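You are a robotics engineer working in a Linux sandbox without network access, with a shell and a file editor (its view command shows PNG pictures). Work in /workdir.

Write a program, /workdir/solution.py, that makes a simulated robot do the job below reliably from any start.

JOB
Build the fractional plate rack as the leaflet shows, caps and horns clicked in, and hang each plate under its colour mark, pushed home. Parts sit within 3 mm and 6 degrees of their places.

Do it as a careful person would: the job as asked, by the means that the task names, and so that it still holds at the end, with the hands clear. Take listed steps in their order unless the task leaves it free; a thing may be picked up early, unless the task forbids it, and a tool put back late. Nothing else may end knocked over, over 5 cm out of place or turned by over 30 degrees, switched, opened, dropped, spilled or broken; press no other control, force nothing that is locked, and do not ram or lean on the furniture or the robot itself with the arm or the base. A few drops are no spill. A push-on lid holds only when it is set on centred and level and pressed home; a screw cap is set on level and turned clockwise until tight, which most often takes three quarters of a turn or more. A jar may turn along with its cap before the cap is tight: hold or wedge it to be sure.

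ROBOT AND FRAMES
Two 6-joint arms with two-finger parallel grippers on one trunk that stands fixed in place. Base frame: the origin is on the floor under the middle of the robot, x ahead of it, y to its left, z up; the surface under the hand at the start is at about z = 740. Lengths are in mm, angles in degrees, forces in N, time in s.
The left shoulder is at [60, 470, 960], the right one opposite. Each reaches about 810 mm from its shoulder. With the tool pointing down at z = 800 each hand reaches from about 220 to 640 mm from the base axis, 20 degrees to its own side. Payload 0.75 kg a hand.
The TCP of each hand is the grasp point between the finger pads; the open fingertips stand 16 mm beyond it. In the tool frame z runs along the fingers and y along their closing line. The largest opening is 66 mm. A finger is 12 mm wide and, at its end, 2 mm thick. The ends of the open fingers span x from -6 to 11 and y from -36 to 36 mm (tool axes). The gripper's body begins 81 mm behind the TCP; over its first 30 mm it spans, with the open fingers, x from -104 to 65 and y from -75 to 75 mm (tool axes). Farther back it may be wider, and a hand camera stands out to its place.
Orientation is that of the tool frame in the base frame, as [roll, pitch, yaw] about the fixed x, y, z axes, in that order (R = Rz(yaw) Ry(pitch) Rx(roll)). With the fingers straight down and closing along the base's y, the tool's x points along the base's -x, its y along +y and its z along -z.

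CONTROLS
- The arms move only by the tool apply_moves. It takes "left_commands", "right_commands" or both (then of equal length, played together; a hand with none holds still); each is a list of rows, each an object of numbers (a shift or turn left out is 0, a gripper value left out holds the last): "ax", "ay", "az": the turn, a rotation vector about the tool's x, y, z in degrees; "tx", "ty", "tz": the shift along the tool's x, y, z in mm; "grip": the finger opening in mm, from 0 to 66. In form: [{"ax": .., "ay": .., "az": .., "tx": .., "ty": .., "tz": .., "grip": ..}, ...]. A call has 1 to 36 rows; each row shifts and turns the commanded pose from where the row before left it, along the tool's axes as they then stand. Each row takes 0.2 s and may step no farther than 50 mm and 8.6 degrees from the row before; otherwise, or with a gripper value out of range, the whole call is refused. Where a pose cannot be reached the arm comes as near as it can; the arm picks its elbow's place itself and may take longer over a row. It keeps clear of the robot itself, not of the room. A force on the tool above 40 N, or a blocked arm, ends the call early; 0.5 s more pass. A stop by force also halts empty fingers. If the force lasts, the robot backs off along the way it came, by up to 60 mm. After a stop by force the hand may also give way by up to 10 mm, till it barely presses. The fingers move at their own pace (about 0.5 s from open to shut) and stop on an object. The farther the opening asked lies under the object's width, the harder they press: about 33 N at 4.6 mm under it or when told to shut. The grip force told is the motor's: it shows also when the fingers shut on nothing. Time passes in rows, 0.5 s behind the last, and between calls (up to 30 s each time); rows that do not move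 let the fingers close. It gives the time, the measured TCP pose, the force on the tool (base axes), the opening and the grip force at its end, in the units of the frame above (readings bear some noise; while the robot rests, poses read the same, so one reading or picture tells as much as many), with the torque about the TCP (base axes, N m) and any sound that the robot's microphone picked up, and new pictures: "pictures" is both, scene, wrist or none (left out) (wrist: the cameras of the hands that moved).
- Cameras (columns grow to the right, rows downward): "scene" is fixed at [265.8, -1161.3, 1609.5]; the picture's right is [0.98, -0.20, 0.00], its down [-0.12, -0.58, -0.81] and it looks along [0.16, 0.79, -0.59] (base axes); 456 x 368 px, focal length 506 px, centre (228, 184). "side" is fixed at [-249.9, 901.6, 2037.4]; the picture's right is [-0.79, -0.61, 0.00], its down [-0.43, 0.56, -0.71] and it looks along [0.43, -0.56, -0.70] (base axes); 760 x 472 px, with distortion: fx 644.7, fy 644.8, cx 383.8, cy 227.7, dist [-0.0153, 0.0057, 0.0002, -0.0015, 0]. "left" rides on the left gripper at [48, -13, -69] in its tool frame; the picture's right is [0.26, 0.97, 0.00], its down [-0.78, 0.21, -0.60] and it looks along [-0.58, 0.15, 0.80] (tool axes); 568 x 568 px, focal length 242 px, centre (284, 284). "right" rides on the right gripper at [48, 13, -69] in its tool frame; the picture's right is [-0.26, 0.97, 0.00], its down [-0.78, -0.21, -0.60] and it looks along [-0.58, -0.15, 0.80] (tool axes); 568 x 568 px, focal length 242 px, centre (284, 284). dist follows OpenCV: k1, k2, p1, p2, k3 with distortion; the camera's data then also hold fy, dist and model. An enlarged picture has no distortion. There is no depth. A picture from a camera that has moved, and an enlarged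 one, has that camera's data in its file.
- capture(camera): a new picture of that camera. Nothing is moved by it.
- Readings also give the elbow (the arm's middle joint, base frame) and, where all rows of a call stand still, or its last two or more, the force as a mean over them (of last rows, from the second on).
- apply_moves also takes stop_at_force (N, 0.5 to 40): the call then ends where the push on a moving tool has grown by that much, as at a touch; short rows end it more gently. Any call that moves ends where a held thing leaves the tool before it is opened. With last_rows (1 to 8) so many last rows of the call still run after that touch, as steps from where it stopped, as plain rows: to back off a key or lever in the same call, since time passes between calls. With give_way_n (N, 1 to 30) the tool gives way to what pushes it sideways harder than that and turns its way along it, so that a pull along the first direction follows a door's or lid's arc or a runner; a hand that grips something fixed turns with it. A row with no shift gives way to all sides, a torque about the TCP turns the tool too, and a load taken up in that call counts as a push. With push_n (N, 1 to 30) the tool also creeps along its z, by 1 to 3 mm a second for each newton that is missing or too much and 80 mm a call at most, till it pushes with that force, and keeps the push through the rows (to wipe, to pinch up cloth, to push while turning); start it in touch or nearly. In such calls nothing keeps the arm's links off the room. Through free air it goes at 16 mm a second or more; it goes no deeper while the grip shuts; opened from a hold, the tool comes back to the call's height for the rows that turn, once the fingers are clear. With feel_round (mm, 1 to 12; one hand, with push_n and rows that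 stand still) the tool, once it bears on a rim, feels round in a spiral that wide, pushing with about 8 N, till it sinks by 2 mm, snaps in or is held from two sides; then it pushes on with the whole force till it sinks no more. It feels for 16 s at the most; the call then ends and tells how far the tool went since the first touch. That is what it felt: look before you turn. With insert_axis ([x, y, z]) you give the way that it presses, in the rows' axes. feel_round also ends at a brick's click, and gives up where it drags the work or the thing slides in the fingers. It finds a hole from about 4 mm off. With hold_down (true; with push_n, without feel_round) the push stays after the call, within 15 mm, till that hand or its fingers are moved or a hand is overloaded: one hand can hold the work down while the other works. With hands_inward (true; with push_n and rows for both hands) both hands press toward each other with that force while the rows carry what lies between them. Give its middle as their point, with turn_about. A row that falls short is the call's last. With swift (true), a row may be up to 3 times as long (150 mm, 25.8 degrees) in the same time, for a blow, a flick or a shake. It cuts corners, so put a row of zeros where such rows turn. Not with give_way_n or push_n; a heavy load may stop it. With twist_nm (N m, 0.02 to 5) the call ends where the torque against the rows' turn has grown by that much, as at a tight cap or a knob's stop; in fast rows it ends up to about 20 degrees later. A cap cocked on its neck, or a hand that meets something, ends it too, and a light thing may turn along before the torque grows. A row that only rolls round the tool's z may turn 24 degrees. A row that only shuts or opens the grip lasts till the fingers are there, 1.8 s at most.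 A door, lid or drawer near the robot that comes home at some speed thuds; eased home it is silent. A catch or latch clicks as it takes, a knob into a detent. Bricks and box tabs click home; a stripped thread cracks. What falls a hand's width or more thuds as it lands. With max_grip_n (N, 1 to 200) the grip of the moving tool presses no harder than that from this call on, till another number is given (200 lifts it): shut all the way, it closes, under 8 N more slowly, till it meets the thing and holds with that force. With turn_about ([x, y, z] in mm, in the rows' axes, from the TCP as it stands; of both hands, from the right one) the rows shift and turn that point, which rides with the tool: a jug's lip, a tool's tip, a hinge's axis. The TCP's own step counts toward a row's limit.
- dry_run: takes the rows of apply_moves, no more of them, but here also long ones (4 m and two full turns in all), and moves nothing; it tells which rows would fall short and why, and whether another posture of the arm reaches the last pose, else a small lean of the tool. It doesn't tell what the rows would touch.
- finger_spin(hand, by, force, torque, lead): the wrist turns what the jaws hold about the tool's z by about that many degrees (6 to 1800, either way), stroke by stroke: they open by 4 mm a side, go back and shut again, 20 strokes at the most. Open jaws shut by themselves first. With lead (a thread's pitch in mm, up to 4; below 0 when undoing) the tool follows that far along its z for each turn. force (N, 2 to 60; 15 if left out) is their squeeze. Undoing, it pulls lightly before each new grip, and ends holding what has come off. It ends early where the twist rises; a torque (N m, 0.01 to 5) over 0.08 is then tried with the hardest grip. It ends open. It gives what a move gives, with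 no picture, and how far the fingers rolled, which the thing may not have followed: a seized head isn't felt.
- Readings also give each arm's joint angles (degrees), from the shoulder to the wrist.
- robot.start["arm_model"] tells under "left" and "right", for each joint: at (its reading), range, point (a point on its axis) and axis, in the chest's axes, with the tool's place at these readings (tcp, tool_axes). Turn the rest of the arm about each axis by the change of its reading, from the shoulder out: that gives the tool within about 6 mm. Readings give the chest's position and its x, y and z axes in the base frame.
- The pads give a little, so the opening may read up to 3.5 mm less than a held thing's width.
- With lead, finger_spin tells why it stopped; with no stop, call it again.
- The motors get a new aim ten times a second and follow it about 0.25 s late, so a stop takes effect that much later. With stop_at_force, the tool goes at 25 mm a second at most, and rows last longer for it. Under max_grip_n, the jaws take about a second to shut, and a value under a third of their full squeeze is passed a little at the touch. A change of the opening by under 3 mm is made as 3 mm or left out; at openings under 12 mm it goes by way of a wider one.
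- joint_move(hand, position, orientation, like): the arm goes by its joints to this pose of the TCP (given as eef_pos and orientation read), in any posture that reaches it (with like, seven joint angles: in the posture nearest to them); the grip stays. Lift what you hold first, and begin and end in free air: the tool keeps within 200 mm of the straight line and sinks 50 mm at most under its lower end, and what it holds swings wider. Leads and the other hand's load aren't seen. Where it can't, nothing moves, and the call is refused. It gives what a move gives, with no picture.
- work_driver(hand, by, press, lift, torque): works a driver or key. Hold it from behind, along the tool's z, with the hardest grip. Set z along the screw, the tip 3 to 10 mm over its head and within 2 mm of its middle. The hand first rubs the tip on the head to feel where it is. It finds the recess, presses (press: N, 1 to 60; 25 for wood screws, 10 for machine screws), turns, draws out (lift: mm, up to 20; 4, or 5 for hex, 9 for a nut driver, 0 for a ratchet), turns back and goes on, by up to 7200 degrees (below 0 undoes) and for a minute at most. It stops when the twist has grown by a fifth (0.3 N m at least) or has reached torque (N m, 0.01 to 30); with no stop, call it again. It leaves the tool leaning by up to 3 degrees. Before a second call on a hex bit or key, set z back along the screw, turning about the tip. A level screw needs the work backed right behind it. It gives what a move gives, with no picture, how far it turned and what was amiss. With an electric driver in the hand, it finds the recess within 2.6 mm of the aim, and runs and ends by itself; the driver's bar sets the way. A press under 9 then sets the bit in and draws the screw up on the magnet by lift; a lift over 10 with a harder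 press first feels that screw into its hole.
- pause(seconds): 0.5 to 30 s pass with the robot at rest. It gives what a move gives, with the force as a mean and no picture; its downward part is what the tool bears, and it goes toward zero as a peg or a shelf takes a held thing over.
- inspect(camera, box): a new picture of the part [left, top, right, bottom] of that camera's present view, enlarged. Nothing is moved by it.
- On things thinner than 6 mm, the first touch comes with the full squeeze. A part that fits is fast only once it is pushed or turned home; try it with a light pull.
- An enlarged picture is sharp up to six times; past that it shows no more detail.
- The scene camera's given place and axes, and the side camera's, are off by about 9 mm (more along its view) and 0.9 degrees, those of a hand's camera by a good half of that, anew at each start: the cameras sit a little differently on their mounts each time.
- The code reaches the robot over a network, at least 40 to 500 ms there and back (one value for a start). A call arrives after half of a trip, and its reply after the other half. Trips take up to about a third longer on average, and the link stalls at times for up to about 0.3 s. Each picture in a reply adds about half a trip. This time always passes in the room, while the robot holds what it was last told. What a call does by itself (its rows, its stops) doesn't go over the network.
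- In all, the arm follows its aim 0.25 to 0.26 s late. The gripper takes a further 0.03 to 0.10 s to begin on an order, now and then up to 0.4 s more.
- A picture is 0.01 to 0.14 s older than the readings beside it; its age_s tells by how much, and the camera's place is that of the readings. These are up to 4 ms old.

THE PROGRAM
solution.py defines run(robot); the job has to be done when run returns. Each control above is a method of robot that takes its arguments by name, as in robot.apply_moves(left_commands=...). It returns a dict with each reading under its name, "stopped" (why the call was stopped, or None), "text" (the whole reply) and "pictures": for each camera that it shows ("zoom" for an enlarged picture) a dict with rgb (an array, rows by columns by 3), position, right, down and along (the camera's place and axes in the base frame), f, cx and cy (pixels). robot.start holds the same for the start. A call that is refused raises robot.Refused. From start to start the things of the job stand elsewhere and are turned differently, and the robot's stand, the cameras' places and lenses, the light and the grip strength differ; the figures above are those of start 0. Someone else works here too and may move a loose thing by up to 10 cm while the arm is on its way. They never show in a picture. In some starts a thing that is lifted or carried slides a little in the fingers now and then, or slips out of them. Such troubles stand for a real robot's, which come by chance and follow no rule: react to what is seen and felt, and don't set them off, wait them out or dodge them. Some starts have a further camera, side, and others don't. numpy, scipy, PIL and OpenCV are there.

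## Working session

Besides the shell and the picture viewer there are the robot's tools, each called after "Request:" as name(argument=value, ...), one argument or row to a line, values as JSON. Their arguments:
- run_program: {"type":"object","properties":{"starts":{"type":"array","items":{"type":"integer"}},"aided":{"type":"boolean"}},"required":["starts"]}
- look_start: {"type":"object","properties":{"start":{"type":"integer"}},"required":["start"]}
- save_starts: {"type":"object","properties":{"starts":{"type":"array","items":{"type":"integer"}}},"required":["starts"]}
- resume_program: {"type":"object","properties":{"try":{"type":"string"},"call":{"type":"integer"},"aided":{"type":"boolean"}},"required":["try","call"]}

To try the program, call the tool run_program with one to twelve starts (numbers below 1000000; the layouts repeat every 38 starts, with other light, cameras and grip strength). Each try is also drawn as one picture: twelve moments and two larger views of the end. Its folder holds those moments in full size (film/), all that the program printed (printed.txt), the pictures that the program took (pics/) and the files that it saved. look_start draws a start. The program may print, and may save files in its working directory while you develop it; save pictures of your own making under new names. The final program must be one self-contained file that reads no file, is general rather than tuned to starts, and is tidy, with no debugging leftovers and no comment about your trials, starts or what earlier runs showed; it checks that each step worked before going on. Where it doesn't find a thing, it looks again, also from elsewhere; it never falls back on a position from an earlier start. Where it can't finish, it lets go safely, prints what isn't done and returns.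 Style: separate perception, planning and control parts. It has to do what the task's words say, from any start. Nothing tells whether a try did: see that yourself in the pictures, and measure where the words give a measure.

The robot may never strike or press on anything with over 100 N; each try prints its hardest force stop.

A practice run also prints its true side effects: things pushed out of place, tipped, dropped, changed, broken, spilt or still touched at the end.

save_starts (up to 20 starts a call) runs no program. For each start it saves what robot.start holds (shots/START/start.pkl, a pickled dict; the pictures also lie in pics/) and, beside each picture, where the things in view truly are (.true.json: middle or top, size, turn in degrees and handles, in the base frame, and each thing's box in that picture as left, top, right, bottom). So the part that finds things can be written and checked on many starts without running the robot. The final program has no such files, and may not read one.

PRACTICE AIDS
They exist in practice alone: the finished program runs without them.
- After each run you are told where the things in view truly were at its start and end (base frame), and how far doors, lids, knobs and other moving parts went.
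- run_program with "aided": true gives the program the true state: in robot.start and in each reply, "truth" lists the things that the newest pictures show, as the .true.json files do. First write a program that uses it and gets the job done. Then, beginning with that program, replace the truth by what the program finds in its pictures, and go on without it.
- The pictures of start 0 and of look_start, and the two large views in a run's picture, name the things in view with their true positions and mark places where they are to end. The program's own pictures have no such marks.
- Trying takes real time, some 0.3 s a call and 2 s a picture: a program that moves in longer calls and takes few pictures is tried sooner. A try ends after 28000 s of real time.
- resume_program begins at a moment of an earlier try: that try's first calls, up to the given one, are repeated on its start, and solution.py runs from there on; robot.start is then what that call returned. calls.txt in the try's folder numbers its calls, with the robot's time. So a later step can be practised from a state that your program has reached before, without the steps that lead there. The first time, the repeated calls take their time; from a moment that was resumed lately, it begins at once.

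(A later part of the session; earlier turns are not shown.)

```bash
cd /workdir && wc -l parts/*.py && cat parts/10_geometry.py parts/20_models.py
```

```text
   267 parts/10_geometry.py
   161 parts/20_models.py
   358 parts/30_perception.py
   155 parts/35_sight.py
   176 parts/40_arm.py
   194 parts/50_control.py
   452 parts/60_planning.py
   221 parts/70_handling.py
   471 parts/80_job.py
  2455 total
"""Builds the fractional plate rack and hangs the plates on it.

Parts of this file: geometry, models of the kit and the gripper, perception, the arms' model,
control, planning, and the job itself.  Lengths are in mm, angles in radians unless named so.
"""
import re
from collections import Counter, namedtuple
from contextlib import contextmanager, suppress
from functools import partial
from itertools import product

import cv2
import numpy as np
from scipy.linalg import block_diag
from scipy.spatial import ConvexHull
from scipy.spatial.transform import Rotation

DEG = np.pi / 180
EX, EY, EZ = np.eye(3)


# ======================================================================================
# Geometry: rigid poses (4 x 4 matrices) and simple solids
# ======================================================================================

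def unit(v):
    v = np.asarray(v, float)
    return v / np.maximum(np.linalg.norm(v, axis=-1, keepdims=True), 1e-12)


def rot(vector):
    return cv2.Rodrigues(np.array(vector, float))[0]


def rotvec(matrix):
    return Rotation.from_matrix(matrix[:3, :3]).as_rotvec()


def pose(position=(0, 0, 0), rotation=np.eye(3)):
    out = np.eye(4)
    out[:3, :3], out[:3, 3] = rotation, position
    return out


def inverse(p):
    return pose(-p[:3, :3].T @ p[:3, 3], p[:3, :3].T)


def apply(p, points):
    return np.asarray(points, float) @ p[:3, :3].T + p[:3, 3]


def shifted(p, shift):
    return pose(shift) @ p


def backed(tool, distance):
    return shifted(tool, -distance * tool[:3, 2])


def motion(twist, centre):
    """The rigid motion that turns by twist[3:] about centre and shifts by twist[:3]."""
    turn = rot(twist[3:])
    return pose(centre + twist[:3] - turn @ centre, turn)


def difference(goal, now):
    """The shift and the turn, in the outer axes, that take one pose to another."""
    return np.r_[goal[:3, 3] - now[:3, 3], rotvec(goal[:3, :3] @ now[:3, :3].T)]


def moved(p, twist):
    return motion(np.asarray(twist, float), p[:3, 3]) @ p


def spread(shift, turn_deg, axes=np.eye(3)):
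    """Covariance of a pose from standard deviations along and about the given axes."""
    frame = np.kron(np.eye(2), axes)
    sigma = np.r_[np.broadcast_to(shift, 3), np.broadcast_to(turn_deg, 3) * DEG]
    return frame @ np.diag(sigma ** 2) @ frame.T


def pose_slopes(function, at, step=1e-5):
    """How the pose that a function gives shifts and turns with each of its arguments."""
    here = function(at)
    return np.array([difference(function(at + nudge), here) / step for nudge in step * np.eye(len(at))]).T


def sigmas(shift, turn_deg):
    return np.r_[[shift] * 3, [turn_deg * DEG] * 3]


def cube(middle, size):
    """The middles of a cube's faces."""
    return middle + np.r_[np.eye(3), -np.eye(3)] * size / 2


def thinned(points, pitch):
    return points[np.unique(np.round(points / pitch), axis=0, return_index=True)[1]]


class Belief:
    """A mean with its covariance."""

    def __init__(self, mean, sigma):
        self.mean, self.covariance = np.array(mean, float), np.diag(np.square(sigma))

    def fade(self, part, kept, sigma):
        """Lets a part drift back toward a mean of zero and a spread of sigma."""
        scale = np.ones(len(self.mean))
        scale[part] = kept
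        self.mean = self.mean * scale
        self.covariance = self.covariance * np.outer(scale, scale)
        self.covariance[part, part] += np.diag((1 - kept ** 2) * np.square(sigma))

    def observe(self, slopes, miss, noise):
        gain = self.covariance @ slopes.T @ np.linalg.inv(slopes @ self.covariance @ slopes.T + noise)
        self.mean = self.mean + gain @ miss
        self.covariance = self.covariance - gain @ slopes @ self.covariance


class Hull:
    """A convex solid whose edges are rounded by `bevel`."""

    def __init__(self, corners, colour, bevel=0.0, traced=True):
        self.corners = np.array(corners, float)
        self.colour, self.bevel, self.traced = colour, bevel, traced
        hull = ConvexHull(self.corners)
        normals = hull.equations[:, :3]
        edges = sorted((*sorted(set(hull.simplices[a]) & set(hull.simplices[b])), a, b)
                       for a in range(len(normals)) for b in hull.neighbors[a]
                       if a < b and normals[a] @ normals[b] < 0.995)
        first, last, left, right = np.array(edges).T
        self.faces = np.stack([normals[left], normals[right]], axis=1)
        inset = bevel * self.faces.sum(1) / (1 + (normals[left] * normals[right]).sum(1))[:, None]
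        self.start, self.span = self.corners[first] - inset, self.corners[last] - self.corners[first]
        self.planes, self.triangles = np.unique(hull.equations.round(4), axis=0), self.corners[hull.simplices]
        self.centre = (self.corners.min(0) + self.corners.max(0)) / 2
        self.radius = np.linalg.norm(self.corners - self.centre, axis=1).max()

    def outline(self, eye, pitch):
        """Edge points that face the eye, their tangents, and outward normals on the silhouette."""
        facing = np.einsum('efk,ek->ef', self.faces, eye - self.start) > 0
        length = np.linalg.norm(self.span, axis=1)
        tangent = self.span / length[:, None]
        middle = unit(self.faces.sum(1))
        out = unit(np.cross(tangent, eye - self.start))
        out *= np.sign((out * middle).sum(1))[:, None] * ~facing.all(1)[:, None]
        origin = self.start + self.bevel * np.where(facing.all(1)[:, None], middle, out)
        free = np.maximum(length - 2 * self.bevel, 0)
        count = np.round(free / pitch).astype(int) * facing.any(1)
        edge = np.repeat(np.arange(len(count)), count)
        part = (np.arange(len(edge)) - np.repeat(np.cumsum(count) - count, count) + 0.5) / count[edge]
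        along = self.bevel + part * free[edge]
        return origin[edge] + along[:, None] * tangent[edge], tangent[edge], out[edge]

    def entry(self, eye, rays):
        """How far along each unit ray the solid is entered; infinite for a miss."""
        slope = rays @ self.planes[:, :3].T
        room = -(self.planes[:, :3] @ eye + self.planes[:, 3] + 0.3 * self.bevel + 0.05)
        reach = room / np.where(slope == 0, 1e-12, slope)
        near = np.where(slope < 0, reach, 0).max(1)
        far = np.where(slope >= 0, reach, np.inf).min(1)
        return np.where(near < far, near, np.inf)

    def depth(self, points):
        """How deep points lie inside the solid; negative outside."""
        return -(points @ self.planes[:, :3].T + self.planes[:, 3]).max(-1)

    def skin(self, pitch):
        """Points on the surface, the corners among them."""
        count = int(2 * self.radius / pitch) + 2
        shares = np.array([(a, b, count - a - b) for a in range(count + 1) for b in range(count + 1 - a)]) / count
        return np.r_[self.corners, thinned((shares @ self.triangles).reshape(-1, 3), pitch)]


def block(low, high, colour, bevel=0.0, traced=True):
    return Hull([(x, y, z) for x in (low[0], high[0]) for y in (low[1], high[1])
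                 for z in (low[2], high[2])], colour, bevel, traced)


class Turned:
    """A solid of revolution about a line along x, from a closed profile of (x, radius) corners.

    `cores` are the tubes (from x, to x, inner radius, outer radius) that stand for its volume.
    """

    def __init__(self, profile, cores, colour, axis=(0, 0), traced=True):
        self.profile, self.cores = np.array(profile, float), cores
        self.colour, self.traced = colour, traced
        self.axis = np.r_[0.0, axis]
        side = np.roll(self.profile, -1, axis=0) - self.profile
        self.normals = unit(np.c_[-side[:, 1], side[:, 0]])
        low, high = self.profile[:, 0].min(), self.profile[:, 0].max()
        self.centre = self.axis + [(low + high) / 2, 0, 0]
        widest = self.profile[:, 1].max()
        self.radius = np.hypot((high - low) / 2, widest)
        self.corners = self.axis + [(x, y, z) for x in (low, high) for y in (-widest, widest)
                                    for z in (-widest, widest)]

    def outline(self, eye, pitch):
        eye = eye - self.axis
        parts = []
        for k, (x, radius) in enumerate(self.profile):
            before, after = self.normals[k - 1], self.normals[k]
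            if radius == 0:
                continue
            count = int(2 * np.pi * radius / pitch) + 6
            angle = (np.arange(count) + 0.5) * 2 * np.pi / count
            radial = np.c_[0 * angle, np.cos(angle), np.sin(angle)]
            points, tangent = x * EX + radius * radial, np.cross(EX, radial)
            faces = [n[0] * EX + n[1] * radial for n in (before, after)]
            facing = np.array([((eye - points) * face).sum(1) > 0 for face in faces])
            out = unit(np.cross(tangent, eye - points))
            out *= (np.sign((out * (faces[0] + faces[1])).sum(1)) * ~facing.all(0))[:, None]
            parts.append([a[facing.any(0)] for a in (points, tangent, out)])
            length = self.profile[(k + 1) % len(self.profile), 0] - x
            if after[1] > 0.999 and length > pitch and np.hypot(*eye[1:]) > radius:
                along = x + np.arange(pitch / 2, length, pitch)
                for sign in (-1, 1):
                    angle = np.arctan2(eye[2], eye[1]) + sign * np.arccos(radius / np.hypot(*eye[1:]))
                    out = np.tile([0, np.cos(angle), np.sin(angle)], (len(along), 1))
                    parts.append([np.outer(along, EX) + radius * out, 0 * out + EX, out])
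        points, tangent, out = (np.vstack(a) for a in zip(*parts))
        return points + self.axis, tangent, out

    def entry(self, eye, rays):
        eye = eye - self.axis
        forward = np.where(rays[:, 0] == 0, 1e-12, rays[:, 0])
        a = np.maximum((rays[:, 1:] ** 2).sum(1), 1e-12)
        closest = -(rays[:, 1:] @ eye[1:]) / a
        gap = eye[1:] @ eye[1:] - a * closest ** 2
        best = np.full(len(rays), np.inf)
        for low, high, inner, outer in self.cores:
            ends = (np.array([[low], [high]]) - eye[0]) / forward
            chord, hole = (np.sqrt(np.maximum(r ** 2 - gap, 0) / a) for r in (outer - 0.05, inner))
            near = np.maximum(ends.min(0), closest - chord)
            near = np.where(abs(near - closest) < hole, closest + hole, near)
            hit = (near < np.minimum(ends.max(0), closest + chord)) & (near > 0)
            best = np.where(hit, np.minimum(best, near), best)
        return best

    def depth(self, points):
        points = points - self.axis
        x, r = points[..., 0], np.hypot(points[..., 1], points[..., 2])
        return np.max([np.min([x - low, high - x, outer - r, r - inner if inner else outer + 0 * r], axis=0)
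                       for low, high, inner, outer in self.cores] or [0 * x - np.inf], axis=0)

    def skin(self, pitch):
        sides = zip(self.profile, np.roll(self.profile, -1, axis=0))
        rims = np.vstack([np.linspace(a, b, int(np.linalg.norm(b - a) / pitch) + 1, endpoint=False) for a, b in sides])
        return self.axis + [(x, radius * np.cos(angle), radius * np.sin(angle)) for x, radius in rims for angle in
                            np.linspace(0, 2 * np.pi, int(2 * np.pi * radius / pitch) + 1, endpoint=False)]


class Body:
    """A rigid thing: its solids in its own frame, and that frame's pose."""

    def __init__(self, kind, solids, where):
        self.kind, self.solids, self.pose = kind, solids, where

    def at(self, where):
        return Body(self.kind, self.solids, where)

    @property
    def position(self):
        return self.pose[:3, 3]


# ======================================================================================
# Models of the kit and of the gripper
#
# The kit's frame lies on the table under the middle of the panel's seat: x points away from
# the robot, y along the panel, z up.  Every part has its own x along that x when it is built in.
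# ======================================================================================

TABLE_Z = 740.0
TABLE_COLOUR = (165, 140, 100)
GREY, BLACK, STEEL = (72, 72, 72), (28, 28, 30), (125, 125, 125)
PLYWOOD, RED, PAPER, GRIPPER_GREY = (185, 165, 110), (170, 45, 45), (205, 205, 200), (50, 52, 56)

BASE_TOP, POST_TOP, POST_Y, POST_HALF = 12.0, 112.5, 167.0, 11.5
PANEL_HALF, PANEL_HEIGHT, PANEL_FACE = 170.0, 100.0, -6.0
PANEL_PACKED = (105.0, 0.0, 6.0)
HOLE_HEIGHT, HOLE_PITCH = 56.3, 112.0
HORN_RADIUS, HORN_LENGTH, PEG_LENGTH = 23.7, 52.5, 11.6
CAP_HEIGHT, CAP_TOP = 15.0, 4.0
Ring = namedtuple('Ring', 'radius bore thickness chamfer colour')
RINGS = {'bumper': Ring(35.0, 24.6, 8.0, 1.2, (45, 45, 50)), 'orange': Ring(44.0, 25.2, 4.0, 0.6, (190, 90, 35)),
         'teal': Ring(48.0, 25.2, 6.0, 0.6, (40, 115, 120)), 'white': Ring(52.0, 25.2, 10.0, 0.6, (195, 195, 195))}
MARKS = {'orange': HOLE_PITCH, 'teal': 0.0, 'white': -HOLE_PITCH}
SIDES = (-1, 1)


def panel_solids():
    solids = [block([PANEL_FACE, -PANEL_HALF, 0], [-PANEL_FACE, PANEL_HALF, PANEL_HEIGHT], PLYWOOD)]
    for colour, y in MARKS.items():
        solids.append(block([PANEL_FACE - 0.1, y - 30, PANEL_HEIGHT - 7.2], [PANEL_FACE, y + 30, PANEL_HEIGHT],
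                            RINGS[colour].colour))
        solids.append(Turned([(PANEL_FACE - 0.01, 0), (PANEL_FACE - 0.01, 9.5), (PANEL_FACE, 0)], [],
                             PLYWOOD, (y, HOLE_HEIGHT)))
    return solids


def cap_solids():
    """The origin is at the middle of the cap's underside, which comes to lie on the post."""
    return [block([-15.1, -10.5, 0], [15.1, 10.5, CAP_TOP], RED, 1.0)] + [
        block([s * 12.5, -10.5, CAP_TOP - CAP_HEIGHT], [s * 15.1, 10.5, 0], RED, 0.6) for s in SIDES]


def horn_solids():
    """The origin is at the middle of the horn's body; the peg points along x."""
    nose, back, tip = -HORN_LENGTH / 2, HORN_LENGTH / 2, HORN_LENGTH / 2 + PEG_LENGTH
    profile = [(nose, 0), (nose, 21.0), (nose + 4.9, HORN_RADIUS), (back, HORN_RADIUS), (back, 8.9),
               (tip - 2.1, 8.9), (tip, 6.8), (tip, 0)]
    cores = [(nose, nose + 4.9, 0, 21.0), (nose + 4.9, back, 0, HORN_RADIUS), (back, tip - 2.1, 0, 8.9)]
    return [Turned(profile, cores, BLACK)]


def ring_solids(radius, bore, thickness, chamfer, colour):
    face, rim = thickness / 2, thickness / 2 - chamfer
    front = [(-rim, bore), (-face, bore + chamfer), (-face, radius - chamfer), (-rim, radius)]
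    return [Turned(front + [(-x, r) for x, r in front[::-1]],
                   [(-face, face, bore + chamfer, radius - chamfer), (-rim, rim, bore, radius)], colour)]


SOLIDS = {'panel': panel_solids(), 'cap': cap_solids(), 'horn': horn_solids(),
          **{kind: ring_solids(*size) for kind, size in RINGS.items()}}
LIFTS = {'panel': 45.0, 'cap': 45.0, 'horn': 60.0, 'bumper': 80.0, 'orange': 112.0, 'teal': 112.0, 'white': 112.0}
WEIGHTS = {'panel': 2.5, 'cap': 0.1, 'horn': 1.0, 'bumper': 0.2, 'orange': 1.2, 'teal': 2.4, 'white': 4.9}


class Part(Body):
    """A loose part.

    `firm`: it is held in its place, so cameras can take their bearings from it.
    `built`: it is in its seat on the rack.  `way_out`: the straight move that frees it.
    """

    def __init__(self, kind, where, firm=False):
        super().__init__(kind, SOLIDS[kind], where)
        self.firm, self.built, self.way_out = firm, False, LIFTS[kind] * EZ


def base_solids():
    solids = [block([-85, -190, 0], [35, 190, BASE_TOP], GREY, 1.5)]
    flange = ((11.5, BASE_TOP), (11.5, POST_TOP), (8.3, POST_TOP), (6.5, POST_TOP - 8), (6.5, BASE_TOP))
    for end in SIDES:
        solids.append(block([-11.5, end * 171, BASE_TOP], [11.5, end * 176, POST_TOP], GREY, 0.7))
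        solids += [Hull([(s * x, end * y, z) for y in (158, 171) for x, z in flange], GREY, 0.5) for s in SIDES]
    return solids


def packed_kit(frame):
    """The fixtures, and the parts that come packed in them, for a kit whose frame is given."""
    def part(kind, *position):
        return Part(kind, frame @ pose(position), firm=kind != 'panel')

    fixtures = [Body('base', base_solids(), frame)]
    parts = [part('panel', *PANEL_PACKED)] + [part('horn', 85.6, -240.9 - 80 * k, 26.5) for k in range(3)]
    clips = [block([105 + s * 6.7, y - 10, 0], [105 + s * 10, y + 10, 22], GREY, traced=False)
             for s in SIDES for y in (-110, 110)]
    fixtures.append(Body('holder', clips, frame))
    rails = [block([66, -240.9 - 80 * k + s * 16.7, 0], [105, -240.9 - 80 * k + s * 20.7, 7], STEEL, traced=False)
             for s in SIDES for k in range(3)]
    fixtures.append(Body('cradle', [block([60.1, -432.7, 0], [110.5, -208.3, 1.3], STEEL, 0.5), *rails], frame))
    for y, kinds in ((262.9, ('orange', 'teal', 'orange', 'white', 'teal')),
                     (382.9, ('teal', 'orange', 'white', 'orange', 'teal')), (-392.3, ('bumper',) * 3)):
        solids = [block([-91, y - 36.5, 0], [36 * len(kinds) - 95, y + 36.5, 3.3], STEEL, 0.5)]
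        for slot, kind in enumerate(kinds):
            x, radius, thickness = 36 * slot - 75, RINGS[kind].radius, RINGS[kind].thickness
            parts.append(part(kind, x, y, radius + 3.9))
            solids += [block([x + s * (thickness / 2 + 0.7), y - 31.3, 3.3],
                             [x + s * (thickness / 2 + 3.7), y + 31.3, 28.5], STEEL, 0.5) for s in SIDES]
        fixtures.append(Body('stand', solids, frame))
    return fixtures, parts


def leaflet_solids():
    """The board leans back on its easel; the origin is on the table under the middle of its lower edge."""
    return [Hull([(x + depth, y, z) for x, z in ((0, 7), (150, 263.5)) for depth in (0, 2) for y in (-210, 210)], PAPER),
            Hull([(x, y, z) for x, z in ((4, 0), (170, 0), (120, 200)) for y in (-195, 195)], PAPER, traced=False)]


class Scene:
    """What is known to stand on the table.  Beyond the plates' stands other people's things may stand."""

    LEFT_END = 460.0

    def __init__(self, frame):
        self.fixtures, self.parts = packed_kit(frame)
        self.base, self.panel, self.frame = self.fixtures[0], self.parts[0], frame
        self.bystanders = []
        self.keep_out = Body('keep out', [block([-250, self.LEFT_END, 0], [350, 1200, 180], GREY)], frame)

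    def rack(self):
        return [self.base] + [part for part in self.parts if part.built]

    def bodies(self, *left_out):
        return [body for body in self.fixtures + self.parts + self.bystanders if body not in left_out]

    def obstacles(self, *left_out):
        return self.bodies(*left_out) + [self.keep_out]

    def landmarks(self):
        return self.fixtures + [part for part in self.parts if part.firm]


TIP, TIP_HALF = np.array([3.7, 0.0, 16.0]), 4.75
FINGER = ((-1.07, -0.34, 15.8), (8.43, 0, 16.5), (-1.07, 1.0, 15.8), (8.43, 1.35, 16.5),
          (-21.3, 5.3, -40), (-21.3, 6, -40), (19.0, 6.2, -40), (19.7, 26.5, -40))
CARRIAGE = [(x, y, z) for x, z in ((-23, -55), (-23, -82), (31, -82), (31, -52), (25, -35), (-15, -35))
            for y in (-1, 24)]
HAND_BODY = [Hull([(x, y, z) for x in (-18, 22) for y in (-75, 75) for z in (-81, -104)]
                  + [(x, y, z) for x in (-34, 36) for y in (-22, 22) for z in (-94, -108)], GRIPPER_GREY, traced=False),
             block([-34, -33, -225], [42, 33, -108], GRIPPER_GREY, traced=False),
             Hull([(x, y, z) for x, z in ((-34, -132), (-80, -135), (-119, -116), (-106, -88), (-34, -108))
                   for y in (-24, 24)], GRIPPER_GREY, traced=False)]


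def finger_solids(corners, opening, traced):
    return [Hull([(x, s * (y + opening / 2), z) for x, y, z in corners], GRIPPER_GREY, traced=traced)
            for s in SIDES]


def hand_solids(opening):
    """The gripper in the tool's frame; only the fingers have edges that are looked for."""
    return finger_solids(FINGER, opening, True) + finger_solids(CARRIAGE, opening, False) + HAND_BODY
```

```bash
cd /workdir && cat parts/30_perception.py
```

```text
# ======================================================================================
# Perception: fitting the models' edges to the pictures
# ======================================================================================

OPPONENT = np.array([[0.58, 0.58, 0.58], [1.2, 0.0, -1.2], [-0.7, 1.4, -0.7]], np.float32)
PEAKS = 4


def shade(rgb):
    """Colours as brightness and two stressed hues, on a scale that ignores the light's level."""
    return np.log(np.asarray(rgb, np.float32) + 20) @ OPPONENT.T


class Lens:
    """How a camera maps points to pixels."""

    def __init__(self, data):
        self.f, self.middle = data['f'], np.array([data['cx'], data['cy']])
        self.size = np.array(data['rgb'].shape[1::-1])

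    def project(self, camera, points):
        local = apply(inverse(camera), points)
        return self.middle + self.f * local[..., :2] / np.maximum(local[..., 2:], 1e-3)

    def rays(self, camera, pixels):
        flat = (np.asarray(pixels, float) - self.middle) / self.f
        return unit(np.concatenate([flat, np.ones_like(flat[..., :1])], axis=-1)) @ camera[:3, :3].T

    def contains(self, pixels, border=3):
        return ((pixels > border) & (pixels < self.size - border)).all(-1)


class Picture(Lens):
    """One picture, free of distortion."""

    def __init__(self, data):
        super().__init__(data)
        self.rgb = np.ascontiguousarray(data['rgb'])
        if 'dist' in data:
            matrix = np.array([[self.f, 0, data['cx'] - 0.5], [0, self.f, data['cy'] - 0.5], [0, 0, 1]])
            self.rgb = cv2.undistort(self.rgb, matrix, np.array(data['dist']))
        self.shades = cv2.GaussianBlur(shade(self.rgb), (0, 0), 0.8)

    def sample(self, pixels):
        grid = (pixels - 0.5).astype(np.float32)
        return cv2.remap(self.shades, grid, None, cv2.INTER_LINEAR, borderMode=cv2.BORDER_REPLICATE)


def given_camera(data):
    axes = Rotation.from_matrix(np.c_[data['right'], data['down'], data['along']]).as_matrix()
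    return pose(data['position'], axes)


class View:
    """Pictures taken from one camera pose, the hands that may be in the way, and that pose's covariance."""

    def __init__(self, camera, pictures, hands=(), doubt=None):
        self.camera, self.pictures, self.hands, self.doubt = camera, pictures, list(hands), doubt


def cast(bodies, eye, rays):
    """The distance to the first solid along each ray, and that solid's colour."""
    distance = np.full(len(rays), np.inf)
    colour = np.tile(np.array(TABLE_COLOUR, float), (len(rays), 1))
    for body in bodies:
        local_eye, local_rays = apply(inverse(body.pose), eye), rays @ body.pose[:3, :3]
        for solid in body.solids:
            toward = solid.centre - local_eye
            span = toward @ toward - solid.radius ** 2
            near = np.nonzero(local_rays @ toward > (np.sqrt(span) if span > 0 else -np.inf))[0]
            if len(near):
                entry = solid.entry(local_eye, local_rays[near])
                first = entry < distance[near]
                distance[near[first]], colour[near[first]] = entry[first], solid.colour
    return distance, colour


class Edges:
    """The points of the bodies' edges that a picture should show."""

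    def __init__(self, camera, picture, bodies, others=(), spacing=5.0):
        eye, parts = camera[:3, 3], [[np.zeros((0, n)) for n in (3, 3, 3, 3, 1)]]
        axis = picture.rays(camera, picture.size / 2)
        cone = np.arccos((picture.rays(camera, [[0, 0], picture.size, picture.size * [0, 1],
                                                picture.size * [1, 0]]) @ axis).min())
        for index, body in enumerate(bodies):
            local_eye, axes = apply(inverse(body.pose), eye), body.pose[:3, :3]
            for solid in body.solids:
                toward = axes @ (solid.centre - local_eye)
                far = np.linalg.norm(toward)
                aside = np.arccos(np.clip(toward @ axis / far, -1, 1))
                if solid.traced and (far < solid.radius or aside < cone + np.arcsin(solid.radius / far)):
                    pitch = spacing * max(far - solid.radius / 2, 50) / picture.f
                    points, tangent, out = solid.outline(local_eye, pitch)
                    parts.append([apply(body.pose, points), tangent @ axes.T, out @ axes.T,
                                  0 * points + solid.colour, np.full((len(points), 1), index)])
        points, tangent, out, inner, owner = (np.vstack(a) for a in zip(*parts))
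        self.total = len(points)
        pixels = picture.project(camera, points)
        keep = np.nonzero(picture.contains(pixels) & ((points - eye) @ camera[:3, 2] > 10))[0]
        far = np.linalg.norm(points[keep] - eye, axis=1)
        beside = points[keep] + out[keep] * (1.5 * far / picture.f)[:, None]
        hit, outer = cast([*bodies, *others], eye, unit(beside - eye))
        seen = hit > far * (1 - 3 / picture.f) - 1.0
        keep, outer = keep[seen], outer[seen]
        step = unit(picture.project(camera, points[keep] + 0.05 * tangent[keep]) - pixels[keep])
        normal = np.c_[-step[:, 1], step[:, 0]]
        away = picture.project(camera, points[keep] + 0.05 * out[keep]) - pixels[keep]
        normal[(normal * away).sum(1) < 0] *= -1
        rim = out[keep].any(1)
        contrast = (shade(outer) - shade(inner[keep])) * rim[:, None]
        signed = np.linalg.norm(contrast, axis=1) > 0.55
        self.index, self.points, self.pixels, self.normal = keep, points[keep], pixels[keep], normal
        self.owner = owner[keep, 0].astype(int)
        self.contrast = unit(contrast) * signed[:, None]
        self.weight = np.where(signed, 1.0, np.where(rim, 0.6, 0.35))
        self.camera, self.picture = camera, picture

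    def slopes(self, centre):
        """Pixels that each edge point moves along its normal per unit of twist about centre."""
        local = apply(inverse(self.camera), self.points)
        across = -(self.normal * local[:, :2]).sum(1) / local[:, 2]
        gain = (np.c_[self.normal, across] * (self.picture.f / local[:, 2:])) @ self.camera[:3, :3].T
        return np.c_[gain, np.cross(self.points - centre, gain)]

    def search(self, reach):
        """The strongest fitting edges within reach along each normal: offsets and strengths."""
        if not len(self.points):
            return np.zeros((0, PEAKS)), np.zeros((0, PEAKS))
        steps = np.arange(-reach - 2, reach + 3.0)
        line = self.pixels[:, None] + steps[:, None] * self.normal[:, None]
        sideways = self.normal[:, None, ::-1] * [-1, 1]
        profile = sum(self.picture.sample(line + k * sideways) for k in (-2, -1, 0, 1, 2)) / 5
        change = (profile[:, 2:] - profile[:, :-2]) / 2
        slope = np.where(self.contrast.any(1)[:, None], np.einsum('nsc,nc->ns', change, self.contrast),
                         0.8 * np.linalg.norm(change, axis=2))
        before, here, after = slope[:, :-2], slope[:, 1:-1], slope[:, 2:]
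        height = np.where((here >= before) & (here > after), np.maximum(here - 0.012, 0), 0)
        place = steps[2:-2] + 0.5 * (before - after) / np.minimum(before - 2 * here + after, -1e-6)
        best = np.argsort(-height, axis=1)[:, :PEAKS]
        height = np.take_along_axis(height, best, axis=1)
        return np.take_along_axis(place, best, axis=1), height / (height + 0.05)

    def tolerance(self):
        """How far, in pixels, a true edge may lie off the model's."""
        far = np.linalg.norm(self.points - self.camera[:3, 3], axis=1)
        return np.hypot(0.7, 0.2 * self.picture.f / far)

    def agreement(self):
        """For each point, how well an edge lies on it, from 0 to 1."""
        slack = 1.5 * self.tolerance()[:, None]
        offset, strength = self.search(int(3 + slack.max(initial=0)))
        return (np.minimum(2 * strength, 1) * np.exp(-0.5 * (offset / slack) ** 2)).max(1)


class Fit:
    """The rigid motion of some bodies that lays their edges on those in the pictures.

    Cameras disagree a little, so each of several views has a small shift of its own; these follow the twist.
    """

    PASSES, TRIALS, KEPT = 4, 500, 8
    WORTH, DISAGREEMENT = 0.12, 0.8

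    def __init__(self, views, bodies, centre, prior, others=()):
        self.views, self.bodies, self.others = views, bodies, others
        prior = block_diag(prior, np.eye(3 * len(views)) * (self.DISAGREEMENT if len(views) > 1 else 1e-3) ** 2)
        self.centre, self.prior = np.array(centre, float), np.linalg.inv(prior)
        self.twist, self.covariance = np.zeros(len(prior)), prior
        self.random = np.random.default_rng(0)
        window = prior
        for turn in range(self.PASSES):
            if not self._improve(window, turn):
                break
            window = np.linalg.inv(np.linalg.inv(0.3 * window) + np.linalg.inv(self.covariance) / 150)
        self._judge()
        self.twist, self.covariance = self.twist[:6], self.covariance[:6, :6]
        self.motion = motion(self.twist, self.centre)
        self.pose = self.motion @ bodies[0].pose

    def _edges(self):
        """The edges in each picture, with the number of its view."""
        bodies = [body.at(motion(self.twist[:6], self.centre) @ body.pose) for body in self.bodies]
        return [(Edges(shifted(view.camera, -shift), picture, bodies, [*self.others, *view.hands]), number)
                for number, (view, shift) in enumerate(zip(self.views, self.twist[6:].reshape(-1, 3)))
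                for picture in view.pictures]

    def _improve(self, window, turn):
        found = []
        for edges, number in self._edges():
            if len(edges.points):
                slopes = edges.slopes(self.centre + self.twist[:3])
                slopes = np.c_[slopes, np.kron(np.eye(len(self.views))[number], slopes[:, :3])]
                doubt = np.percentile(np.sqrt(np.einsum('ni,ij,nj->n', slopes, window, slopes)), 75)
                found.append((2.5 * doubt + 3, edges, slopes))
        if not found:
            return False
        limit = max(45, min(reach for reach, _, _ in found))
        parts = [(slopes, *edges.search(int(min(reach, 70))), edges.weight,
                  np.hypot(edges.tolerance(), 0.06 * reach * (turn < self.PASSES - 1)))
                 for reach, edges, slopes in found if reach <= limit]
        slopes, offset, strength, weight, slack = (np.concatenate(a) for a in zip(*parts))
        strength = strength * weight[:, None]
        if (strength[:, 0] > 0).sum() < 6:
            return False
        slopes, offset = slopes / slack[:, None], offset / slack[:, None]
        steps = np.zeros((1, len(self.twist)))
        if turn < self.PASSES - 1:
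            steps = np.r_[steps, self._guesses(slopes, offset, strength, window)]
        for _ in range(6):
            miss = offset - (steps @ slopes.T)[..., None]
            match = strength * np.exp(-0.25 * miss ** 2)
            pick = match.argmax(2)[..., None]
            match, miss = (np.take_along_axis(a, pick, 2)[..., 0] for a in (match, miss))
            weighted = self.WORTH * match[..., None] * slopes
            information = weighted.transpose(0, 2, 1) @ slopes + self.prior
            pull = np.einsum('hni,hn->hi', weighted, miss) - (self.twist + steps) @ self.prior
            steps = steps + np.linalg.solve(information, pull[..., None])[..., 0]
        best = self._scores(steps, slopes, offset, strength).argmax()
        turned = rotvec(rot(steps[best, 3:6]) @ rot(self.twist[3:6]))
        self.twist = self.twist + steps[best]
        self.twist[3:6] = turned
        self.covariance = np.linalg.inv(information[best])
        return True

    def _guesses(self, slopes, offset, strength, window):
        """The best of many motions, each made to fit a few edges drawn at random."""
        odds = strength.ravel() ** 2
        drawn = self.random.choice(odds.size, (self.TRIALS, 6), p=odds / odds.sum())
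        used = np.arange(6) < self.random.integers(3, 7, (self.TRIALS, 1))
        rows, goal = slopes[drawn // PEAKS] * used[..., None], offset.ravel()[drawn]
        steps = np.linalg.solve(rows.transpose(0, 2, 1) @ rows + np.linalg.inv(window),
                                np.einsum('hni,hn->hi', rows, goal)[..., None])[..., 0]
        few = slice(None, None, len(slopes) // 400 + 1)
        scores = self._scores(steps, slopes[few] / 1.5, offset[few] / 1.5, strength[few] * few.step)
        return steps[np.argsort(-scores)[:self.KEPT]]

    def _scores(self, steps, slopes, offset, strength):
        miss = (offset - (steps @ slopes.T)[..., None]).astype(np.float32)
        twists = self.twist + steps
        return (2 * self.WORTH * (strength * np.exp(-0.25 * miss ** 2)).max(2).sum(1)
                - 0.5 * np.einsum('hi,ij,hj->h', twists, self.prior, twists))

    def _judge(self):
        """`support`: the weight of the edge points in view; `quality`: the share of it that is met."""
        self.edges = [edges for edges, _ in self._edges()]
        self.support = sum(edges.weight.sum() for edges in self.edges)
        self.score = sum(edges.weight @ edges.agreement() for edges in self.edges)
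        self.quality = self.score / max(self.support, 1e-9)
        self.good = self.quality > 0.5 and self.support > 12


# ======================================================================================
# Perception: looking for things by their colour
# ======================================================================================

PALETTE = shade([TABLE_COLOUR, RED, GREY, BLACK, (200, 170, 40), (50, 125, 65)]
                + [RINGS[kind].colour for kind in MARKS])
TABLE_GRID = np.array([(x, y, TABLE_Z) for x in range(200, 740, 20) for y in range(-640, 560, 20)])


def likeness(view, colour):
    """For each pixel of a view's first picture, how likely it shows a thing of that colour."""
    picture = view.pictures[0]
    pixels = picture.project(view.camera, TABLE_GRID)
    table = picture.sample(pixels[picture.contains(pixels)][None])[0]
    wooden = table[:, 1] >= np.percentile(table[:, 1], 50)
    shades = picture.shades - np.median(table[wooden], axis=0) + PALETTE[0]
    odds = np.exp(-0.5 * (((shades[:, :, None] - PALETTE) / np.float32([0.7, 0.25, 0.25])) ** 2).sum(-1) ** 0.75)
    alike = np.linalg.norm((PALETTE - shade(colour)) * [0.25, 1, 1], axis=1) < 0.3
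    return odds[..., alike].sum(-1) / (odds.sum(-1) + 1e-9)


def covered(view, bodies):
    """The pixels of a view's first picture that the bodies cover."""
    picture = view.pictures[0]
    mask = np.zeros(picture.size[::-1], np.uint8)
    for body in bodies:
        for solid in body.solids:
            points = apply(body.pose, solid.corners if isinstance(solid, Hull) else solid.skin(20))
            points = points[(points - view.camera[:3, 3]) @ view.camera[:3, 2] > 5]
            if len(points) > 2:
                cv2.fillConvexPoly(mask, cv2.convexHull(picture.project(view.camera, points).astype(np.int32)), 1)
    return mask


def scan(view, colour, points, blur, known=(), surround=0.0):
    """The evidence for a colour at each of the points, above zero if it is there.

    Where known bodies cover a point, or it lies outside the picture, there is no evidence.
    """
    picture = view.pictures[0]
    free = 1.0 - cv2.dilate(covered(view, [*known, *view.hands]), np.ones((3, 3), np.uint8))
    alike = (likeness(view, colour) * free).astype(np.float32)
    width = blur * picture.f / np.linalg.norm(points.reshape(-1, 3).mean(0) - view.camera[:3, 3])
    evidence = (cv2.GaussianBlur(alike - np.float32(0.1 * free), (0, 0), width)
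                - surround * cv2.GaussianBlur(alike, (0, 0), 4 * width))
    pixels = picture.project(view.camera, points)
    column, row = np.moveaxis(np.clip(pixels, 0, picture.size - 1).astype(int), -1, 0)
    return evidence[row, column] * picture.contains(pixels, 0)


def on_table(x, y, yaw, height=0.0):
    return pose([x, y, TABLE_Z + height], rot(yaw * EZ))


def peaks(places, scores, apart, count):
    """The indices of the highest scores whose places lie apart from each other."""
    scores = np.array(scores, float)
    for _ in range(count):
        best = scores.argmax()
        yield best
        scores[np.linalg.norm(places - places[best], axis=1) < apart] = -np.inf


def kit_guesses(views):
    """The frames of the kit at which its plates and its dark parts best match the pictures."""
    _, parts = packed_kit(np.eye(4))
    samples = {RINGS[kind].colour: np.vstack([apply(p.pose, p.solids[0].skin(60)[::4]) for p in parts if p.kind == kind])
               for kind in ('orange', 'teal')}
    samples[GREY] = np.array([(x, y, BASE_TOP) for x in (-70, -25, 20) for y in range(-170, 171, 68)]
                             + [p.position for p in parts if p.kind in ('horn', 'bumper')] * 3)
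    places = np.array([(x, y, TABLE_Z) for x in range(340, 641, 10) for y in range(-400, 401, 10)])
    yaws = np.arange(-20, 21, 4) * DEG
    score = 0
    for colour, points in samples.items():
        points = places[:, None, None] + np.array([points @ rot(yaw * EZ).T for yaw in yaws])
        score += sum(scan(view, colour, points.astype(np.float32), 8).mean(-1) for view in views)
    return [on_table(*places[k, :2], yaws[score[k].argmax()]) for k in peaks(places, score.max(1), 40, 12)]


def slide_of(views, bodies, frame, unknown, others=()):
    """How some bodies lie shifted and turned on the table, about a frame's origin.

    Gives that twist, the standard deviations that it amounts to, and how well the bodies then fit the pictures.
    """
    level = np.eye(6)[:, [0, 1, 5]]
    information, pull, fits = 1e-9 * np.eye(3), np.zeros(3), []
    for view in views:
        lever = pose_slopes(lambda twist: motion(twist, view.camera[:3, 3]) @ frame, np.zeros(6))
        doubt = lever @ view.doubt @ lever.T
        fits.append(Fit([view], bodies, frame[:3, 3], doubt + unknown, others))
        if fits[-1].good:
            weight = level.T @ np.linalg.inv(doubt + fits[-1].covariance)
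            information, pull = information + weight @ level, pull + weight @ fits[-1].twist
    step = np.linalg.solve(information, pull)
    return level @ step, np.sqrt(step @ pull), sum(f.score for f in fits) / max(sum(f.support for f in fits), 300)


def match_kit(views, frame):
    """Refines a guess of the kit's frame; also tells how well the kit then fits the pictures."""
    for unknown in (spread([20, 20, 0], [0, 0, 4]), spread([8, 8, 0], [0, 0, 1.5])):
        fixtures, parts = packed_kit(frame)
        twist, _, quality = slide_of(views, fixtures + [part for part in parts if part.kind != 'panel'], frame, unknown)
        frame = moved(frame, twist)
    return frame, quality
```

```bash
cd /workdir && cat parts/35_sight.py
```

```text
# ======================================================================================
# Perception: taking pictures, and keeping the scene and the cameras' poses up to date
# ======================================================================================

def resting_poses(kind):
    """The ways in which a part can lie on the table, at the table's origin."""
    def lying(height, turn, sweep):
        return [pose(height * EZ, rot(yaw * DEG * EZ) @ rot(turn * DEG)) for yaw in range(0, sweep, 30)]

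    if kind == 'cap':
        return (lying(CAP_HEIGHT - CAP_TOP, 0 * EX, 180) + lying(10.5, 90 * EX, 360)
                + lying(CAP_TOP, 180 * EX, 180) + lying(15.1, 90 * EY, 360))
    if kind == 'horn':
        return lying(HORN_RADIUS, 0 * EX, 360) + lying(HORN_LENGTH / 2, -90 * EY, 30)
    if kind in RINGS:
        return lying(RINGS[kind].thickness / 2, 90 * EY, 30)
    return []


def panel_poses(frame):
    """The ways in which the panel can stand or lean in and about its holder, for a kit whose frame is given."""
    def standing(x, y, tilt):
        return frame @ pose([x, y, -PANEL_FACE * abs(np.sin(tilt * DEG))], rot(tilt * DEG * EY))

    return ([frame @ pose(PANEL_PACKED)] + [standing(x, y, 0) for x in range(45, 200, 22) for y in (-60, 0, 60)]
            + [standing(x, 0, tilt) for x in range(50, 170, 30) for tilt in (-55, -40, -20, 20, 40, 70)])


class Sight:
    """The cameras.  Every picture from a hand also improves the calibration of its arm."""

    def __init__(self, link, arms):
        self.link, self.arms, self.scene = link, arms, None
        self.lenses = {name: Lens(data) for name, data in link.start['pictures'].items()}
        self.fixed = {name: given_camera(data) for name, data in link.start['pictures'].items() if name not in arms}

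    def camera(self, name):
        return self.fixed[name] if name in self.fixed else self.arms[name].tool @ self.arms[name].eye

    def _picture(self, name, around):
        """A new picture; enlarged around some points if these are given."""
        if around is None:
            data = self.link.call('capture', camera=name)['pictures'][name]
        else:
            lens = self.lenses[name]
            pixels = np.clip(lens.project(self.camera(name), around), 0, lens.size)
            half = np.clip(np.ptp(pixels, axis=0).max() / 2, lens.size.min() / 12, lens.size.min() / 2)
            middle = np.clip((pixels.min(0) + pixels.max(0)) / 2, half, lens.size - half)
            box = [int(v) for v in (*(middle - half), *(middle + half))]
            data = self.link.call('inspect', camera=name, box=box)['pictures']['zoom']
        if name in self.arms:
            self.arms[name].q = backward(name, given_camera(data) @ inverse(self.arms[name].mount))
        return Picture(data)

    def _view(self, name, pictures):
        camera, arm = self.camera(name), self.arms.get(name)
        doubt = arm.calibration.doubt(arm.q, arm.eye) if arm else spread([6, 6, 10], 0.7, camera[:3, :3])
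        return View(camera, pictures, [arm.hand for arm in self.arms.values()], doubt)

    def _take_bearings(self, name, view, unsure=()):
        """Corrects a camera's pose by the landmarks that it sees; false if they do not fit."""
        landmarks = [body for body in self.scene.landmarks() if body not in unsure]
        fit = Fit([view], landmarks, view.camera[:3, 3], view.doubt, self.scene.bodies(*landmarks))
        if fit.good and name in self.arms:
            self.arms[name].recalibrate(inverse(fit.motion) @ view.camera, fit.covariance)
        elif fit.good:
            self.fixed[name] = inverse(fit.motion) @ view.camera
        return fit.good or fit.support < 40

    def look(self, name, around=None, unsure=()):
        """A new view; no bearings are taken from the bodies whose places are unsure."""
        pictures = [self._picture(name, around)]
        if name in self.arms and not self._take_bearings(name, self._view(name, pictures), unsure):
            self.arms[name].calibration.distrust()
            self._take_bearings(name, self._view(name, pictures), unsure)
        return self._view(name, pictures)

    def close_up(self, name, part):
        return self.look(name, cube(apply(part.pose, part.solids[0].centre), 2 * part.solids[0].radius + 90))

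    def follow_rack(self):
        """Finds out whether the rack has slid on the table, and where to; false if it is not made out."""
        rack, frame = self.scene.rack(), self.scene.base.pose
        views = [self.look(name, unsure=rack) for name in self.arms]
        for shift, turn in ((5, 1.5), (25, 6)):
            twist, sureness, quality = slide_of(views, rack, frame, spread([shift, shift, 0], [0, 0, turn]),
                                                self.scene.bodies(*rack))
            if quality > 0.55:
                for body in rack * int(sureness > 3):
                    body.pose = motion(twist, frame[:3, 3]) @ body.pose
                return True
        return False

    def find_eye(self, arm):
        """Finds where a hand's camera truly sits, from its own fingers."""
        pictures = [self._picture(arm.side, None), self._picture(arm.side, apply(arm.tool, cube(TIP - 10 * EZ, 40)))]
        fingers = Body('hand', hand_solids(arm.opening), np.eye(4))
        fit = Fit([View(arm.mount, pictures)], [fingers], arm.mount[:3, 3], spread(4, 0.25))
        if fit.good:
            arm.eye = inverse(fit.motion) @ arm.mount
        return fit.good

    def find_kit(self):
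        """Finds the kit anywhere on the table; false if it is not in view."""
        views = {name: self._view(name, [self._picture(name, None)]) for name in self.lenses}
        for guess in kit_guesses(list(views.values())):
            frame, quality = match_kit(list(views.values()), guess)
            if quality > 0.55:
                self.scene = Scene(frame)
                for name, view in views.items():
                    self._take_bearings(name, view)
                return True
        return False

    def find_leaflet(self, views):
        """Finds the leaflet behind the kit, so that the hands can keep clear of it."""
        leaflet = Body('leaflet', leaflet_solids(), self.scene.frame)
        guesses = [self.scene.frame @ pose([x, y, 0], rot(yaw * DEG * EZ))
                   for x, y, yaw in product((165, 215), range(-150, 151, 60), (-5, 7))]
        if self.locate(leaflet, guesses, list(views.values()), spread([20, 25, 0.5], [0.1, 0.1, 4])):
            self.scene.bystanders.append(leaflet)

    def locate(self, part, guesses, views, prior, pivot=None):
        """Updates a part's pose from the best of some guesses; false if none fits, or only another such part does."""
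        others = self.scene.bodies(part)
        fits = [Fit(views, [part.at(guess)], guess[:3, 3] if pivot is None else pivot, prior, others)
                for guess in guesses]
        fit = max(fits, key=lambda fit: (fit.good, fit.score - 0.5 * fit.support))
        found = fit.good and all(np.linalg.norm(other.position - fit.pose[:3, 3]) > 2.4
                                 for other in others if other.kind == part.kind)
        if found:
            part.pose = fit.pose
        return found

    def overview(self):
        return {name: self.look(name) for name in self.lenses}

    def search(self, part, views):
        """Looks all over the table for a part, by its colour and then closely; false if it is not found."""
        if part.kind == 'panel':
            return self.locate(part, panel_poses(self.scene.frame), list(views.values()), spread([8, 20, 1], [0.5, 5, 4]))
        solid = part.solids[0]
        places = np.array([(x, y, TABLE_Z + 10) for x in range(170, 780, 4) for y in range(-720, 600, 4)], np.float32)
        places = places[apply(inverse(self.scene.frame), places)[:, 1] < Scene.LEFT_END]
        evidence = np.array([scan(view, solid.colour, places, 0.4 * solid.radius, self.scene.bodies(part), surround=2.0)
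                             for view in views.values()])
        for k in peaks(places, evidence.sum(0), 2 * solid.radius, 4):
            names = [list(views)[index] for index in np.argsort(-evidence[:, k])[:2]]
            close = [self.look(name, cube(places[k], 2 * solid.radius + 75)) for name in names]
            guesses = [on_table(*places[k, :2], 0) @ rest for rest in resting_poses(part.kind)]
            if self.locate(part, guesses, close, spread([8, 8, 1], [1, 1, 15])):
                return True
        return False
```

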